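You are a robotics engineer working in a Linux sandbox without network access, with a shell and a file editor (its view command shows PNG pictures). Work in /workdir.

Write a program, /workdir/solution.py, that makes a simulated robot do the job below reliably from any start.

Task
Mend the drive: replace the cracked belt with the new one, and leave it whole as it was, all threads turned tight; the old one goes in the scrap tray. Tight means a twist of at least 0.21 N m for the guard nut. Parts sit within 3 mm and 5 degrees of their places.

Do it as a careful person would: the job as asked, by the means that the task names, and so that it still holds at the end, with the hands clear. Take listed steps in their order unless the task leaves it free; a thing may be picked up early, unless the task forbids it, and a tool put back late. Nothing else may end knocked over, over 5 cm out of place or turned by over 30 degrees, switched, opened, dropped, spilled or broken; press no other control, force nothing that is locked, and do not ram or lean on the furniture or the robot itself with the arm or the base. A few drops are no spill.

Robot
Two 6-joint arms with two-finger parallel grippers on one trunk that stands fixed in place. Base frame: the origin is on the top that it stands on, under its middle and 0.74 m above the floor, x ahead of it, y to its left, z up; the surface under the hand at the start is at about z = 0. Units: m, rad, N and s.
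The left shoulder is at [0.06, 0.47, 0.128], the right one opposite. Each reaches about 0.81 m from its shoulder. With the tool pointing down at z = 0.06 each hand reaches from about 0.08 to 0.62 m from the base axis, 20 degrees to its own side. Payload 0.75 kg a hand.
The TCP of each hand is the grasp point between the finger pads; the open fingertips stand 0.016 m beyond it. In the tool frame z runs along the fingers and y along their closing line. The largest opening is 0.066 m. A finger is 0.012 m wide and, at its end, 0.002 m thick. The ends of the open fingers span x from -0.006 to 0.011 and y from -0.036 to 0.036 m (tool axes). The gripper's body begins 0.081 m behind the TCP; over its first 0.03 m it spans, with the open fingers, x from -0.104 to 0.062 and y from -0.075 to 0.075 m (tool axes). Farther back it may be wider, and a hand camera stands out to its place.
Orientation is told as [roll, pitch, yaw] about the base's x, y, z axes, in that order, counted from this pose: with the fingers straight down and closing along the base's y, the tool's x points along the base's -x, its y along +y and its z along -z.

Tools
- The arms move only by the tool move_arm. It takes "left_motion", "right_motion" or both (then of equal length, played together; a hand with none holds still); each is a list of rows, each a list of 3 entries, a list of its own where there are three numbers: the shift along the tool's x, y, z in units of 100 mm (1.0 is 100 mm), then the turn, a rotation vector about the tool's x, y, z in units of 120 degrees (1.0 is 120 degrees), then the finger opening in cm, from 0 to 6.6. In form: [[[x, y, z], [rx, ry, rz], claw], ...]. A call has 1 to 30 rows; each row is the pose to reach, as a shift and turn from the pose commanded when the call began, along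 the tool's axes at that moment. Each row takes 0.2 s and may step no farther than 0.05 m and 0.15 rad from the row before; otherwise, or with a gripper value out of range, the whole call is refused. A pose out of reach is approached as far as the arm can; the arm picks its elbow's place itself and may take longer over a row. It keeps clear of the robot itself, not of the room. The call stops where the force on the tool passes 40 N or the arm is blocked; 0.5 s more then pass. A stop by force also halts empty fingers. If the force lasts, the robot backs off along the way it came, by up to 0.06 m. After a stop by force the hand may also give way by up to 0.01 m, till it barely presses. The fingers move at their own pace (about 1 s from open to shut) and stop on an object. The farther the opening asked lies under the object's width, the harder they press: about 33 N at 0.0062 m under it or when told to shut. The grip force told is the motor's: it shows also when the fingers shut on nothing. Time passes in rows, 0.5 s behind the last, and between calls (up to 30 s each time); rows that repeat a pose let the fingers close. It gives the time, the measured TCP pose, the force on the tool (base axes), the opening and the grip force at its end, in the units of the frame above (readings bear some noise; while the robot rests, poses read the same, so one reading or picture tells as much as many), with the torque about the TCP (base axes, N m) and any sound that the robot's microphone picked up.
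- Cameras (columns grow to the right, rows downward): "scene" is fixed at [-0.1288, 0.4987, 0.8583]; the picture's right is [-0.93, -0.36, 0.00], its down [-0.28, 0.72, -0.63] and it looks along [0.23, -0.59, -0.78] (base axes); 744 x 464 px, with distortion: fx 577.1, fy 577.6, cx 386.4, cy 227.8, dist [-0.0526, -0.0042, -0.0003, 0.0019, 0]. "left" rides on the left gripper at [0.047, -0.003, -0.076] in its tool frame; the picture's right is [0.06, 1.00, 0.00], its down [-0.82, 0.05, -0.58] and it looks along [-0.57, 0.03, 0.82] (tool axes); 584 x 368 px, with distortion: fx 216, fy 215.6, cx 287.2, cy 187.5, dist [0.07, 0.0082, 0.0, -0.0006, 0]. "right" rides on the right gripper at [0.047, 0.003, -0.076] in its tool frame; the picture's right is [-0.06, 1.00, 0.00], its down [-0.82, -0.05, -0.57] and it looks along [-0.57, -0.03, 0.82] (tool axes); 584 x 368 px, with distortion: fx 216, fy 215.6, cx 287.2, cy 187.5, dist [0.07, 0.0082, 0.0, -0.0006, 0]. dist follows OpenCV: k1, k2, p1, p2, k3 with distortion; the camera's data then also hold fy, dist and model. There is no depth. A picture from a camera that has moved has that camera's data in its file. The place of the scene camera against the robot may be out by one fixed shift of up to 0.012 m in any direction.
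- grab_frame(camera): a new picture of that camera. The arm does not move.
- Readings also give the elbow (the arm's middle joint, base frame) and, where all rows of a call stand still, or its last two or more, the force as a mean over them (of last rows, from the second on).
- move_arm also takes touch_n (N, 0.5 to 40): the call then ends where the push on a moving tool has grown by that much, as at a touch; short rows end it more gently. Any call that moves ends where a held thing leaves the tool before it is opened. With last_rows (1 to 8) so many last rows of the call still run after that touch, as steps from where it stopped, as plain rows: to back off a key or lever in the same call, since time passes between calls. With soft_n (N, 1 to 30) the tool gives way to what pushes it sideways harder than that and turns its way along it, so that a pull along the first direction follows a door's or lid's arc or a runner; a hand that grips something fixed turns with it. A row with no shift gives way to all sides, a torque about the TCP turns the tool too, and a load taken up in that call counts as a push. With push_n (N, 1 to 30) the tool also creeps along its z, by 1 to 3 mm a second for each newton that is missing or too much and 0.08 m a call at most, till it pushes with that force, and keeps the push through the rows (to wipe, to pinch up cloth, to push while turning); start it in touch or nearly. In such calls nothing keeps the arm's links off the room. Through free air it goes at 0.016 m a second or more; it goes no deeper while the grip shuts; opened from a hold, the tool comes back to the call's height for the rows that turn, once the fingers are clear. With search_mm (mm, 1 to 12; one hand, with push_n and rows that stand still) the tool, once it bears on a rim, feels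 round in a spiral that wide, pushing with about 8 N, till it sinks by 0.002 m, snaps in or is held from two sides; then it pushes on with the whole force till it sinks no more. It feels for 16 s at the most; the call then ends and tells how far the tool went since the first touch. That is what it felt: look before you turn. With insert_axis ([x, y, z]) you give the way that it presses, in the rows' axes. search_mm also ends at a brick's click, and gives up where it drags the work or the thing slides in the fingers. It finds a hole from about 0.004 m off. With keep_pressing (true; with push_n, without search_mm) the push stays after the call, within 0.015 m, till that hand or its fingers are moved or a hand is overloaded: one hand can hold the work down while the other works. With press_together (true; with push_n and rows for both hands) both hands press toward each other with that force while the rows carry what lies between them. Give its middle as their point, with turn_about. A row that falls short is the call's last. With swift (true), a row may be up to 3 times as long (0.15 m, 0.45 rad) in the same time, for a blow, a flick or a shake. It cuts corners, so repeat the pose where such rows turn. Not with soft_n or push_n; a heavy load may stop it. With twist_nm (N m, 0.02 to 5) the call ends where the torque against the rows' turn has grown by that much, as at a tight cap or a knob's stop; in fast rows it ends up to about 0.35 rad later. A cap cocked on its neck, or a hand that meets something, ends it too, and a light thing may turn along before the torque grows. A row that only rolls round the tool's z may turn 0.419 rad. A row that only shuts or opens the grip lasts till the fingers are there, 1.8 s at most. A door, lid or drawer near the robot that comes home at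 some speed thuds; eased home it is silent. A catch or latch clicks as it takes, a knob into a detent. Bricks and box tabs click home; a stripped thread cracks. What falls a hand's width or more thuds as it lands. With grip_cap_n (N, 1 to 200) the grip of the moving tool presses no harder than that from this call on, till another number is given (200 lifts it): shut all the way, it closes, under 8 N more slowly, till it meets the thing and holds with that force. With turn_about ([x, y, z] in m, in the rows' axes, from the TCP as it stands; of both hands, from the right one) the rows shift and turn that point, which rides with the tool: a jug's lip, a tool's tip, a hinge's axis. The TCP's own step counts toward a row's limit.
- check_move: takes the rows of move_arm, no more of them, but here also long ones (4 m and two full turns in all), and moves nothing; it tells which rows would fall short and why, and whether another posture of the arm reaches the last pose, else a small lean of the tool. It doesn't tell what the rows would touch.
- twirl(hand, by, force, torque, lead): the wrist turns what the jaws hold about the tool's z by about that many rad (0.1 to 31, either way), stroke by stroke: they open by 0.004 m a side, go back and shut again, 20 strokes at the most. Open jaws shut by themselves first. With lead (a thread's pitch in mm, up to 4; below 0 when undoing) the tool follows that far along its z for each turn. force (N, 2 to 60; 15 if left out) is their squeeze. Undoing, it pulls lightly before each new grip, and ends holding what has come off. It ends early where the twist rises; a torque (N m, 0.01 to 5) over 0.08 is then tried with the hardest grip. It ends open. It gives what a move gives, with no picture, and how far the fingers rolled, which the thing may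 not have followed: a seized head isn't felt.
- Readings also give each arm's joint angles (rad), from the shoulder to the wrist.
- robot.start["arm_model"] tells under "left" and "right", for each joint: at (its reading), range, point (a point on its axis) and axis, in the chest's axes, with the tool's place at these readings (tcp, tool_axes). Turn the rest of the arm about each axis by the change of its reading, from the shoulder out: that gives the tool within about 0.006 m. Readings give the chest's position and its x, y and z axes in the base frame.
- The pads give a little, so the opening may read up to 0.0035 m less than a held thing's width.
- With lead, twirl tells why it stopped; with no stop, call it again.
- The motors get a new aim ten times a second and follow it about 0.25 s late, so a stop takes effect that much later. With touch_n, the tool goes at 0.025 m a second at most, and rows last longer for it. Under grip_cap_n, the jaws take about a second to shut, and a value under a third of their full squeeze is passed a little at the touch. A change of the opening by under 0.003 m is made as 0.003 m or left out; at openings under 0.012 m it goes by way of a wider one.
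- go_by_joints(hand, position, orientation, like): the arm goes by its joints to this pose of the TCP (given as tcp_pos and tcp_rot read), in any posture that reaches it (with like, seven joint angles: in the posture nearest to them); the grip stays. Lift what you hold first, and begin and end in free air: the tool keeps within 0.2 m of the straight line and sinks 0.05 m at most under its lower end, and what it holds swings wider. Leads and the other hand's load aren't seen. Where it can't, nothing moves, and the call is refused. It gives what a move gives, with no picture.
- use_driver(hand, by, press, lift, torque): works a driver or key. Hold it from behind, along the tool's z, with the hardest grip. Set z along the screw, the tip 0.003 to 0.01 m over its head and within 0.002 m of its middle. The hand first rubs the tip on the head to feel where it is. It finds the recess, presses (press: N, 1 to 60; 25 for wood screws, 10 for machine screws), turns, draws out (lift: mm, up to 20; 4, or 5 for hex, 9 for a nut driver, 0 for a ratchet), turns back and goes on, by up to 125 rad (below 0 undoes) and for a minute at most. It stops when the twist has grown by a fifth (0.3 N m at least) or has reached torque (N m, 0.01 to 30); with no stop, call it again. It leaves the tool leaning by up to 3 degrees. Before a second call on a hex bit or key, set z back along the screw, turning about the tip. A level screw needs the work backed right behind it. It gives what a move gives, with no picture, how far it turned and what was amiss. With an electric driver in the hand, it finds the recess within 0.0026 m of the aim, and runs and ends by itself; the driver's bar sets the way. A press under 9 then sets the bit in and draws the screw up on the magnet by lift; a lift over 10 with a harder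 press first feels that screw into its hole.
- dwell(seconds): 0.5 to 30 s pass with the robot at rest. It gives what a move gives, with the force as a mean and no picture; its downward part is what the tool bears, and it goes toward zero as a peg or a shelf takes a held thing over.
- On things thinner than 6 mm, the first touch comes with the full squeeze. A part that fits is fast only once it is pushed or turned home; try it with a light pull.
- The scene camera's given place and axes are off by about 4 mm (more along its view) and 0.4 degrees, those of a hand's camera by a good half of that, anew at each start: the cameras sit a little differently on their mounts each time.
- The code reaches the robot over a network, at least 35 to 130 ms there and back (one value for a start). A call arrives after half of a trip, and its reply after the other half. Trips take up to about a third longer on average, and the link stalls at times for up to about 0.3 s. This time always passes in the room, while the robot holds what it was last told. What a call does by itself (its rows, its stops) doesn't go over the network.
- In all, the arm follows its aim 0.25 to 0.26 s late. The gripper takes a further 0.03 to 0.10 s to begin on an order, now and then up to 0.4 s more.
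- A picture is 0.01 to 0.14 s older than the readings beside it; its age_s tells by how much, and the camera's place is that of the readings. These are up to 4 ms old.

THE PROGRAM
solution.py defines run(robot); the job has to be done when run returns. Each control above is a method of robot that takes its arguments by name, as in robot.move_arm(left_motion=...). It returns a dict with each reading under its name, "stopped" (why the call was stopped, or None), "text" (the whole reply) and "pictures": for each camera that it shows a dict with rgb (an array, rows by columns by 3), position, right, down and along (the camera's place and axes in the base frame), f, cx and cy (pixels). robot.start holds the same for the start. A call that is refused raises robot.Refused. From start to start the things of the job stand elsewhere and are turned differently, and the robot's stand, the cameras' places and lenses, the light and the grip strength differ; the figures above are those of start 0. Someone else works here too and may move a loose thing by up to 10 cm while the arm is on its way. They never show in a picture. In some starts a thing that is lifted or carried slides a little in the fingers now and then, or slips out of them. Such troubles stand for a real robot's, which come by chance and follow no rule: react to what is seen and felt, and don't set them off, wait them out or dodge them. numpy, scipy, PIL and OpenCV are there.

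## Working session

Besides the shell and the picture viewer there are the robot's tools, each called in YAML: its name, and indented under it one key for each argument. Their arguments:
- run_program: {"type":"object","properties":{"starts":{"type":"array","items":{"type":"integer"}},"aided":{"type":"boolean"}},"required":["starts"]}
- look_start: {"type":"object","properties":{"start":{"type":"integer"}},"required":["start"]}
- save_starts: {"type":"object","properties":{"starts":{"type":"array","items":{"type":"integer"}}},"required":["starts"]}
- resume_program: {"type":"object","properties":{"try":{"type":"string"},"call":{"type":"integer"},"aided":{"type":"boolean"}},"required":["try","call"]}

Start 0 reads:
clock: 0.0
left_tcp_pos: [0.3106, 0.1706, 0.2811]
left_tcp_rot: [0.009, 0.007, 0.0]
left_wrist_force: [0.6, -0.2, 0.1]
left_torque: [-0.02, 0.01, -0.02]
left_finger_gap: 0.0659
left_gripper_force: 0.1
left_joint angles: [0.873, 0.134, 0.0, 1.223, 0.0, 1.794, 0.873]
left_elbow: [0.124, 0.394, 0.4169]
right_tcp_pos: [0.2768, -0.0869, 0.2799]
right_tcp_rot: [-0.011, 0.005, -0.004]
right_wrist_force: [-0.1, 0.2, 0.0]
right_torque: [-0.06, 0.01, 0.0]
right_finger_gap: 0.0659
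right_gripper_force: 0.0
right_joint angles: [1.056, 0.339, 0.0, 0.932, 0.0, 1.883, 1.059]
right_elbow: [0.1371, -0.334, 0.3911]
chest position: [0.0001, 0.0, 0.128]
chest axes: [[1.0, 0.0004, 0.0], [-0.0004, 1.0, 0.0], [0.0, 0.0, 1.0]]
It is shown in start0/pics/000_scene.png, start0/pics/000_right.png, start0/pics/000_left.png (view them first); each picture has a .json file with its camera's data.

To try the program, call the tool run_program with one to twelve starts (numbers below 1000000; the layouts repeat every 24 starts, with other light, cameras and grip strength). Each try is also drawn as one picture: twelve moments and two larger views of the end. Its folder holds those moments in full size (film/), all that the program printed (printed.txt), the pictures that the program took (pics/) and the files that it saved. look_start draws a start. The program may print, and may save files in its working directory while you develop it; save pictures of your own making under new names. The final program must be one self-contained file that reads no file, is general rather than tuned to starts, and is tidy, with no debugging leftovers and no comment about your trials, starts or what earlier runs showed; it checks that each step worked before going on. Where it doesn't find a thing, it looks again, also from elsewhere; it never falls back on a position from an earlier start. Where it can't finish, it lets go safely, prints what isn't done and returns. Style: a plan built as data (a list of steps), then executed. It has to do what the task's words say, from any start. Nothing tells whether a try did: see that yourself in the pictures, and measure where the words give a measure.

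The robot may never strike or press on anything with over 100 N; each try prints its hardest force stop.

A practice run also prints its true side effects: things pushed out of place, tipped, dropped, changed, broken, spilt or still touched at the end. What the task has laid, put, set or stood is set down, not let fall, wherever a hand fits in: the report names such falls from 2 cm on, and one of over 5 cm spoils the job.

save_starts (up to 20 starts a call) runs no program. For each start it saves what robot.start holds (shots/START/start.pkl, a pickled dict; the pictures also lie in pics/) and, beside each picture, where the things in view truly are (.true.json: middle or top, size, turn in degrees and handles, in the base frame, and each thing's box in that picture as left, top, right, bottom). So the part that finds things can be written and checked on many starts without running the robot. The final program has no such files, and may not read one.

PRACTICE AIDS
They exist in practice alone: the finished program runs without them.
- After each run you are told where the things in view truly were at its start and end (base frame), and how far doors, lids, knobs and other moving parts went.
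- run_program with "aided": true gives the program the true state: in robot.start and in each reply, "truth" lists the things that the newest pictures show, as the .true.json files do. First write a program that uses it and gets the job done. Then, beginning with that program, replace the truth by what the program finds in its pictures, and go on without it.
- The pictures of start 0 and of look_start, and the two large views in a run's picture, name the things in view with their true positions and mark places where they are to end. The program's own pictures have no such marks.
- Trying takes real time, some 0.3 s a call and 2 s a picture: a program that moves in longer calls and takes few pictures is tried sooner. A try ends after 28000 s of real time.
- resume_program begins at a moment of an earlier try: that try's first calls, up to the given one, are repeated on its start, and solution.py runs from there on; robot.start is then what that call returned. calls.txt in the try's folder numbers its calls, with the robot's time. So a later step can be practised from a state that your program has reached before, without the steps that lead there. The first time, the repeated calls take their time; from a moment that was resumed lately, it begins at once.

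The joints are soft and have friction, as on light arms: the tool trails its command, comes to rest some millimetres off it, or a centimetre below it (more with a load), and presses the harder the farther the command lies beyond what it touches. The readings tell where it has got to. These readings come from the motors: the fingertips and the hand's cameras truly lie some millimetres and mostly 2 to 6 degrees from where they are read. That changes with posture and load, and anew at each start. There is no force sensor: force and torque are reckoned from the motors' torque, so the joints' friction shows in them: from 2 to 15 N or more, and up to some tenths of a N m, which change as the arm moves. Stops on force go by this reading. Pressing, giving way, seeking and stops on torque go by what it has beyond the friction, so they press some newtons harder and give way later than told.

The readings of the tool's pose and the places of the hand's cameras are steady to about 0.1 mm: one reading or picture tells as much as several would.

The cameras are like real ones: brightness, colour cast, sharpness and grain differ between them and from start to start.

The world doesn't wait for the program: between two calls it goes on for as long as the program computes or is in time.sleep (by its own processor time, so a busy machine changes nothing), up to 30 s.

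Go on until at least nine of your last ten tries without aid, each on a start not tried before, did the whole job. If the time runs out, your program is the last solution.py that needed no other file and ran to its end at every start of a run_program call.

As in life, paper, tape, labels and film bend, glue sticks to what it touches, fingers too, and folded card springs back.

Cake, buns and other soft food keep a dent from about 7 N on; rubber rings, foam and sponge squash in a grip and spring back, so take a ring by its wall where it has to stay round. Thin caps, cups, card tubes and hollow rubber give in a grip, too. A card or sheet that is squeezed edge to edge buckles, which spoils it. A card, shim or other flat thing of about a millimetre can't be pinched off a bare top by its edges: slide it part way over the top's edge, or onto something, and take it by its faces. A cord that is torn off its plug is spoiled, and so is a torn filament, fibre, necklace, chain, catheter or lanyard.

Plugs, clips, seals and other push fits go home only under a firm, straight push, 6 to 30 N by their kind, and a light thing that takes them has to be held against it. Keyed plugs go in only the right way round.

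```bash
cd /workdir; ls -laR . | head -50; cat start0/pics/*.json; nproc; free -g; python3 -c "import cv2, scipy, numpy; print(cv2.__version__, scipy.__version__, numpy.__version__)"
```

```text
.:
total 16
drwxr-xr-x  4 agent agent 4096 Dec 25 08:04 .
drwxr-xr-x 22 root  root  4096 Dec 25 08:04 ..
drwxr-xr-x  2 agent agent 4096 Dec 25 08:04 pics
drwxr-xr-x  3 agent agent 4096 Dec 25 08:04 start0

./pics:
total 8
drwxr-xr-x 2 agent agent 4096 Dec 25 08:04 .
drwxr-xr-x 4 agent agent 4096 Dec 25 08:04 ..

./start0:
total 12
drwxr-xr-x 3 agent agent 4096 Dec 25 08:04 .
drwxr-xr-x 4 agent agent 4096 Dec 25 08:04 ..
drwxr-xr-x 2 agent agent 4096 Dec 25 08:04 pics

./start0/pics:
total 1004
drwxr-xr-x 2 agent agent   4096 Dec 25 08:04 .
drwxr-xr-x 3 agent agent   4096 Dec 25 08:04 ..
-rw-r--r-- 1 agent agent    271 Jan  1  1970 000_left.json
-rw-r--r-- 1 agent agent 327182 Jan  1  1970 000_left.png
-rw-r--r-- 1 agent agent    273 Jan  1  1970 000_right.json
-rw-r--r-- 1 agent agent 240292 Jan  1  1970 000_right.png
-rw-r--r-- 1 agent agent    279 Jan  1  1970 000_scene.json
-rw-r--r-- 1 agent agent 436613 Jan  1  1970 000_scene.png
{"position": [0.2639, 0.1682, 0.3567], "right": [-0.0604, 0.9982, 0.0076], "down": [0.8206, 0.0452, 0.5697], "along": [0.5684, 0.0406, -0.8218], "f": 216.0, "cx": 287.2, "cy": 187.5, "fy": 215.6, "dist": [0.07, 0.0082, 0.0, -0.0006, 0], "model": "radial", "age_s": 0.019}{"position": [0.2305, -0.0833, 0.3554], "right": [0.0634, 0.9979, -0.0119], "down": [0.8197, -0.0452, 0.5709], "along": [0.5692, -0.046, -0.8209], "f": 216.0, "cx": 287.2, "cy": 187.5, "fy": 215.6, "dist": [0.07, 0.0082, 0.0, -0.0006, 0], "model": "radial", "age_s": 0.035}{"position": [-0.1288, 0.4987, 0.8583], "right": [-0.9326, -0.3609, 0.0], "down": [-0.2798, 0.7229, -0.6317], "along":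 [0.228, -0.5891, -0.7752], "f": 577.1, "cx": 386.4, "cy": 227.8, "fy": 577.6, "dist": [-0.0526, -0.0042, -0.0003, 0.0019, 0], "model": "radial", "age_s": 0.041}2
               total        used        free      shared  buff/cache   available
Mem:               3           0           3           0           0           3
Swap:              0           0           0
4.12.0 1.16.1 2.3.5
```

View /workdir/start0/pics/000_scene.png

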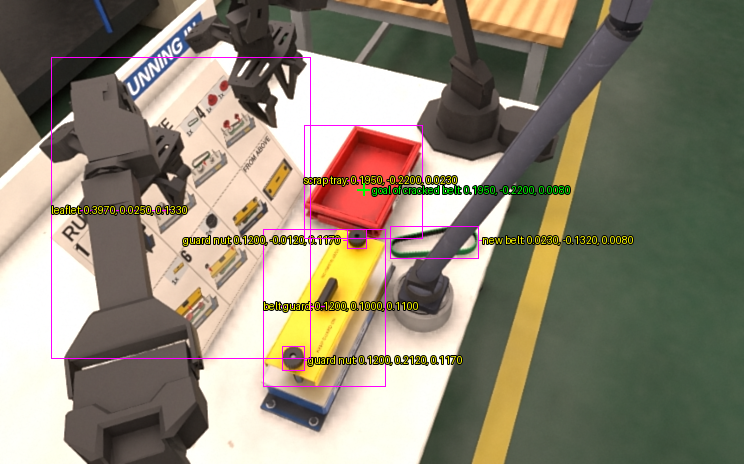

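View /workdir/start0/pics/000_right.png

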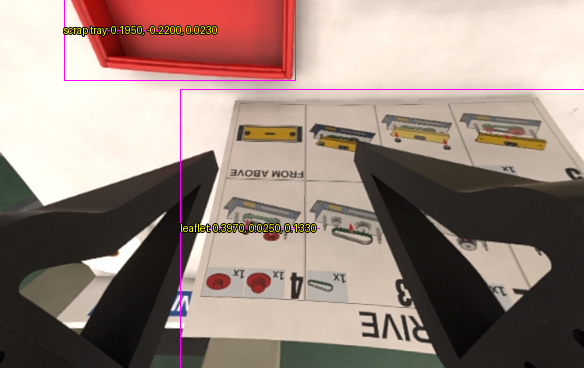

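View /workdir/start0/pics/000_left.png

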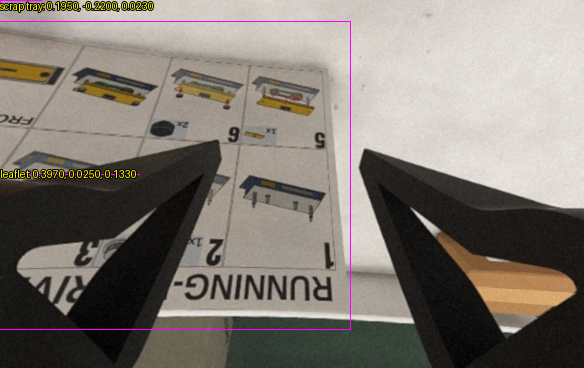

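save_starts:
  starts: [0,1,2,3,4,5,6,7,8,9,10,11,12,13,14,15,16,17,18,19]

```text
shots/0: start.pkl, pics/000_scene.true.json, pics/000_right.true.json, pics/000_left.true.json
shots/1: start.pkl, pics/000_scene.true.json, pics/000_right.true.json, pics/000_left.true.json
shots/2: start.pkl, pics/000_scene.true.json, pics/000_right.true.json, pics/000_left.true.json
shots/3: start.pkl, pics/000_scene.true.json, pics/000_right.true.json, pics/000_left.true.json
shots/4: start.pkl, pics/000_scene.true.json, pics/000_right.true.json, pics/000_left.true.json
shots/5: start.pkl, pics/000_scene.true.json, pics/000_right.true.json, pics/000_left.true.json
shots/6: start.pkl, pics/000_scene.true.json, pics/000_right.true.json, pics/000_left.true.json
shots/7: start.pkl, pics/000_scene.true.json, pics/000_right.true.json, pics/000_left.true.json
shots/8: start.pkl, pics/000_scene.true.json, pics/000_right.true.json, pics/000_left.true.json
shots/9: start.pkl, pics/000_scene.true.json, pics/000_right.true.json, pics/000_left.true.json
shots/10: start.pkl, pics/000_scene.true.json, pics/000_right.true.json, pics/000_left.true.json
shots/11: start.pkl, pics/000_scene.true.json, pics/000_right.true.json, pics/000_left.true.json
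shots/12: start.pkl, pics/000_scene.true.json, pics/000_right.true.json, pics/000_left.true.json
shots/13: start.pkl, pics/000_scene.true.json, pics/000_right.true.json, pics/000_left.true.json
shots/14: start.pkl, pics/000_scene.true.json, pics/000_right.true.json, pics/000_left.true.json
shots/15: start.pkl, pics/000_scene.true.json, pics/000_right.true.json, pics/000_left.true.json
shots/16: start.pkl, pics/000_scene.true.json, pics/000_right.true.json, pics/000_left.true.json
shots/17: start.pkl, pics/000_scene.true.json, pics/000_right.true.json, pics/000_left.true.json
shots/18: start.pkl, pics/000_scene.true.json, pics/000_right.true.json, pics/000_left.true.json
shots/19: start.pkl, pics/000_scene.true.json, pics/000_right.true.json, pics/000_left.true.json
```

look_start:
  start: 1

```text
clock: 0.0
left_tcp_pos: [0.2783, 0.0833, 0.28]
left_tcp_rot: [0.009, 0.007, -0.002]
left_wrist_force: [-0.7, -0.7, 0.5]
left_torque: [0.02, 0.0, -0.01]
left_finger_gap: 0.0661
left_gripper_force: 0.1
left_joint angles: [1.056, 0.356, 0.0, 0.904, 0.002, 1.892, 1.054]
left_elbow: [0.1388, 0.3301, 0.388]
right_tcp_pos: [0.3082, -0.176, 0.3165]
right_tcp_rot: [-0.009, 0.005, 0.0]
right_wrist_force: [1.4, -0.8, -0.6]
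right_torque: [0.02, 0.05, 0.02]
right_finger_gap: 0.0661
right_gripper_force: 0.0
right_joint angles: [0.871, 0.152, 0.0, 1.077, -0.002, 1.923, 0.871]
right_elbow: [0.1269, -0.39, 0.4161]
chest position: [0.0, -0.0, 0.1279]
chest axes: [[1.0, 0.0, 0.0], [0.0, 1.0, 0.0], [0.0, 0.0, 1.0]]
pictures: runs/002_start1/pics/000_scene.png, runs/002_start1/pics/000_right.png, runs/002_start1/pics/000_left.png
```

save_starts:
  starts: [20,21,22,23]

```text
shots/20: start.pkl, pics/000_scene.true.json, pics/000_right.true.json, pics/000_left.true.json
shots/21: start.pkl, pics/000_scene.true.json, pics/000_right.true.json, pics/000_left.true.json
shots/22: start.pkl, pics/000_scene.true.json, pics/000_right.true.json, pics/000_left.true.json
shots/23: start.pkl, pics/000_scene.true.json, pics/000_right.true.json, pics/000_left.true.json
```

```bash
cd /workdir; ls shots/0 shots/0/pics; cat shots/0/pics/000_scene.true.json; echo; python3 -c "
import pickle
d=pickle.load(open('shots/0/start.pkl','rb'))
for k,v in d.items():
    if k=='pictures':
        for c,p in v.items(): print(c,{a:(b if a!='rgb' else b.shape) for a,b in p.items()})
    else: print(k,repr(v))
"
```

```text
shots/0:
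pics
start.pkl

shots/0/pics:
000_left.json
000_left.png
000_left.true.json
000_right.json
000_right.png
000_right.true.json
000_scene.json
000_scene.png
000_scene.true.json
{"time_s": 0.0, "things": [{"name": "new belt", "centre": [0.023, -0.132, 0.008], "size": [0.162, 0.06, 0.015], "yaw": 31.0, "tilt": 0, "foot_top_z": [0.0, 0.015], "box": [390, 226, 478, 258]}, {"name": "belt guard", "centre": [0.12, 0.1, 0.11], "size": [0.256, 0.082, 0.04], "yaw": -90.0, "tilt": 0, "foot_top_z": [0.09, 0.13], "box": [263, 229, 385, 386]}, {"name": "guard nut", "centre": [0.12, 0.212, 0.117], "size": [0.03, 0.03, 0.018], "yaw": -90.0, "tilt": 0, "foot_top_z": [0.108, 0.126], "box": [282, 346, 304, 370]}, {"name": "guard nut", "centre": [0.12, -0.012, 0.117], "size": [0.03, 0.03, 0.018], "yaw": -90.0, "tilt": 0, "foot_top_z": [0.108, 0.126], "box": [347, 229, 366, 248]}, {"name": "scrap tray", "top": [0.195, -0.22, 0.008], "size": [0.196, 0.106], "yaw": 90.0}, {"name": "leaflet", "centre": [0.397, 0.025, 0.133], "size": [0.42, 0.193, 0.265], "yaw": -89.0, "tilt": 0, "foot_top_z": [0.0, 0.265], "box": [51, 57, 310, 358]}, {"name": "scrap tray", "centre": [0.195, -0.22, 0.023], "size": [0.24, 0.15, 0.045], "yaw": -90.0, "tilt": 0, "foot_top_z": [0.0, 0.045], "box": [304, 125, 422, 238]}]}
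stopped None
text 'clock: 0.0\nleft_tcp_pos: [0.3106, 0.1706, 0.2811]\nleft_tcp_rot: [0.009, 0.007, 0.0]\nleft_wrist_force: [0.6, -0.2, 0.1]\nleft_torque: [-0.02, 0.01, -0.02]\nleft_finger_gap: 0.0659\nleft_gripper_force: 0.1\nleft_joint angles: [0.873, 0.134, 0.0, 1.223, 0.0, 1.794, 0.873]\nleft_elbow: [0.124, 0.394, 0.4169]\nright_tcp_pos: [0.2768, -0.0869, 0.2799]\nright_tcp_rot: [-0.011, 0.005, -0.004]\nright_wrist_force: [-0.1, 0.2, 0.0]\nright_torque: [-0.06, 0.01, 0.0]\nright_finger_gap: 0.0659\nright_gripper_force: 0.0\nright_joint angles: [1.056, 0.339, 0.0, 0.932, 0.0, 1.883, 1.059]\nright_elbow: [0.1371, -0.334, 0.3911]\nchest position: [0.0001, 0.0, 0.128]\nchest axes: [[1.0, 0.0004, 0.0], [-0.0004, 1.0, 0.0], [0.0, 0.0, 1.0]]'
clock 0.0
left_tcp_pos [0.3106, 0.1706, 0.2811]
left_tcp_rot [0.009, 0.007, 0.0]
left_wrist_force [0.6, -0.2, 0.1]
left_torque [-0.02, 0.01, -0.02]
left_finger_gap 0.0659
left_gripper_force 0.1
left_joint angles [0.873, 0.134, 0.0, 1.223, 0.0, 1.794, 0.873]
left_elbow [0.124, 0.394, 0.4169]
right_tcp_pos [0.2768, -0.0869, 0.2799]
right_tcp_rot [-0.011, 0.005, -0.004]
right_wrist_force [-0.1, 0.2, 0.0]
right_torque [-0.06, 0.01, 0.0]
right_finger_gap 0.0659
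right_gripper_force 0.0
right_joint angles [1.056, 0.339, 0.0, 0.932, 0.0, 1.883, 1.059]
right_elbow [0.1371, -0.334, 0.3911]
chest position [0.0001, 0.0, 0.128]
chest axes [[1.0, 0.0004, 0.0], [-0.0004, 1.0, 0.0], [0.0, 0.0, 1.0]]
scene {'position': array([-0.1288,  0.4987,  0.8583]), 'right': array([-0.9326, -0.3609,  0.    ]), 'down': array([-0.2798,  0.7229, -0.6317]), 'along': array([ 0.228 , -0.5891, -0.7752]), 'f': 577.1, 'cx': 386.4, 'cy': 227.8, 'fy': 577.6, 'dist': array([-0.0526, -0.0042, -0.0003,  0.0019,  0.    ]), 'model': 'radial', 'age_s': 0.041, 'rgb': (464, 744, 3)}
right {'position': array([ 0.2305, -0.0833,  0.3554]), 'right': array([ 0.0634,  0.9979, -0.0119]), 'down': array([ 0.8197, -0.0452,  0.5709]), 'along': array([ 0.5692, -0.046 , -0.8209]), 'f': 216.0, 'cx': 287.2, 'cy': 187.5, 'fy': 215.6, 'dist': array([ 0.07  ,  0.0082,  0.    , -0.0006,  0.    ]), 'model': 'radial', 'age_s': 0.035, 'rgb': (368, 584, 3)}
left {'position': array([0.2639, 0.1682, 0.3567]), 'right': array([-0.0604,  0.9982,  0.0076]), 'down': array([0.8206, 0.0452, 0.5697]), 'along': array([ 0.5684,  0.0406, -0.8218]), 'f': 216.0, 'cx': 287.2, 'cy': 187.5, 'fy': 215.6, 'dist': array([ 0.07  ,  0.0082,  0.    , -0.0006,  0.    ]), 'model': 'radial', 'age_s': 0.019, 'rgb': (368, 584, 3)}
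arm_model {'left': {'at': [0.87354, 0.13422, 0.0, 1.224, 0.00017, 1.79455, 0.87214], 'range': [[-3.05433, 3.05433], [-1.81514, 1.22173], [0.0, 0.0], [0.03491, 3.10669], [-3.05433, 3.05433], [-1.8326, 2.19911], [-3.05433, 3.05433]], 'point': [[0.06, 0.47, -0.048], [0.06, 0.47, 0.0], [0.06, 0.47, 0.0], [0.1237, 0.394, 0.2894], [0.2492, 0.2441, 0.3316], [0.312, 0.1692, 0.3527], [0.3112, 0.17, 0.2479]], 'axis': [[0.0, 0.0, -1.0], [0.7666, 0.6421, 0.0], [0.0, 0.0, 0.0], [0.7666, 0.6421, 0.0], [-0.6277, 0.7493, -0.211], [0.7666, 0.6421, -0.0002], [0.0073, -0.0084, 0.9999]], 'slides': [False, False, False, False, False, False, False], 'tcp': [0.3106, 0.1708, 0.1529], 'tool_axes': [[-1.0, 0.0006, 0.0065], [0.0006, 1.0, 0.0084], [-0.0065, 0.0084, -0.9999]]}, 'right': {'at': [1.0554, 0.33859, 0.0, 0.93253, 0.00035, 1.88251, 1.05924], 'range': [[-3.05433, 3.05433], [-1.81514, 1.22173], [0.0, 0.0], [0.03491, 3.10669], [-3.05433, 3.05433], [-1.8326, 2.19911], [-3.05433, 3.05433]], 'point': [[0.06, -0.47, -0.048], [0.06, -0.47, 0.0], [0.06, -0.47, 0.0], [0.1368, -0.3344, 0.2632], [0.231, -0.1681, 0.3223], [0.278, -0.085, 0.3518], [0.2774, -0.0861, 0.247]], 'axis': [[0.0, 0.0, 1.0], [-0.8701, 0.4928, 0.0], [0.0, 0.0, 0.0], [-0.8701, 0.4928, 0.0], [0.4708, 0.8314, 0.2952], [-0.8702, 0.4927, 0.0004], [-0.0063, -0.0103, -0.9999]], 'slides': [False, False, False, False, False, False, False], 'tcp': [0.2769, -0.0871, 0.152], 'tool_axes': [[-1.0, 0.0045, 0.0055], [0.0045, 0.9999, -0.0103], [-0.0055, -0.0103, -0.9999]]}}
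```

View /workdir/runs/002_start1/pics/000_scene.png

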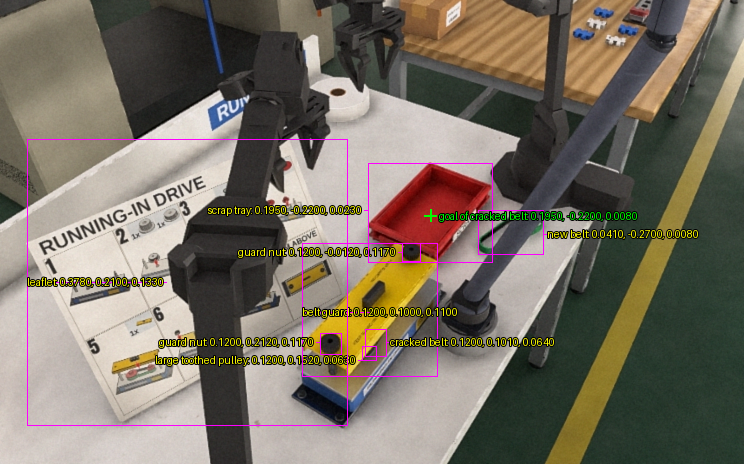

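```bash
cd /workdir; python3 -c "
import json,pickle
for s in range(24):
    print('---',s)
    seen=set()
    for c in ['scene','left','right']:
        for t in json.load(open(f'shots/{s}/pics/000_{c}.true.json'))['things']:
            k=(t['name'],str(t.get('centre')))
            if k in seen or 'top' in t: continue
            seen.add(k)
            print('  ',t['name'],t.get('centre'),t['size'],t['yaw'],t.get('foot_top_z'), {a:b for a,b in t.items() if a not in ('name','centre','size','yaw','foot_top_z','box','tilt')} or '')
    d=pickle.load(open(f'shots/{s}/start.pkl','rb'))
    print('   cam',d['scene']['position'],d['left_tcp_pos'],d['right_tcp_pos'], d['arm_model']['left']['point'][1], d['chest position'])
"
python3 -c "
from PIL import Image
for k in range(2):
    W=Image.new('RGB',(744*3,464*4))
    for i in range(12):
        W.paste(Image.open(f'/workdir/shots/{k*12+i}/pics/000_scene.png'),((i%3)*744,(i//3)*464))
    W.save(f'/workdir/pics/m{k}.png')
"
```

```text
--- 0
   new belt [0.023, -0.132, 0.008] [0.162, 0.06, 0.015] 31.0 [0.0, 0.015] 
   belt guard [0.12, 0.1, 0.11] [0.256, 0.082, 0.04] -90.0 [0.09, 0.13] 
   guard nut [0.12, 0.212, 0.117] [0.03, 0.03, 0.018] -90.0 [0.108, 0.126] 
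   guard nut [0.12, -0.012, 0.117] [0.03, 0.03, 0.018] -90.0 [0.108, 0.126] 
   leaflet [0.397, 0.025, 0.133] [0.42, 0.193, 0.265] -89.0 [0.0, 0.265] 
   scrap tray [0.195, -0.22, 0.023] [0.24, 0.15, 0.045] -90.0 [0.0, 0.045] Traceback (most recent call last):
  File "<string>", line 13, in <module>
    print('   cam',d['scene']['position'],d['left_tcp_pos'],d['right_tcp_pos'], d['arm_model']['left']['point'][1], d['chest position'])
                   ~^^^^^^^^^
KeyError: 'scene'
```

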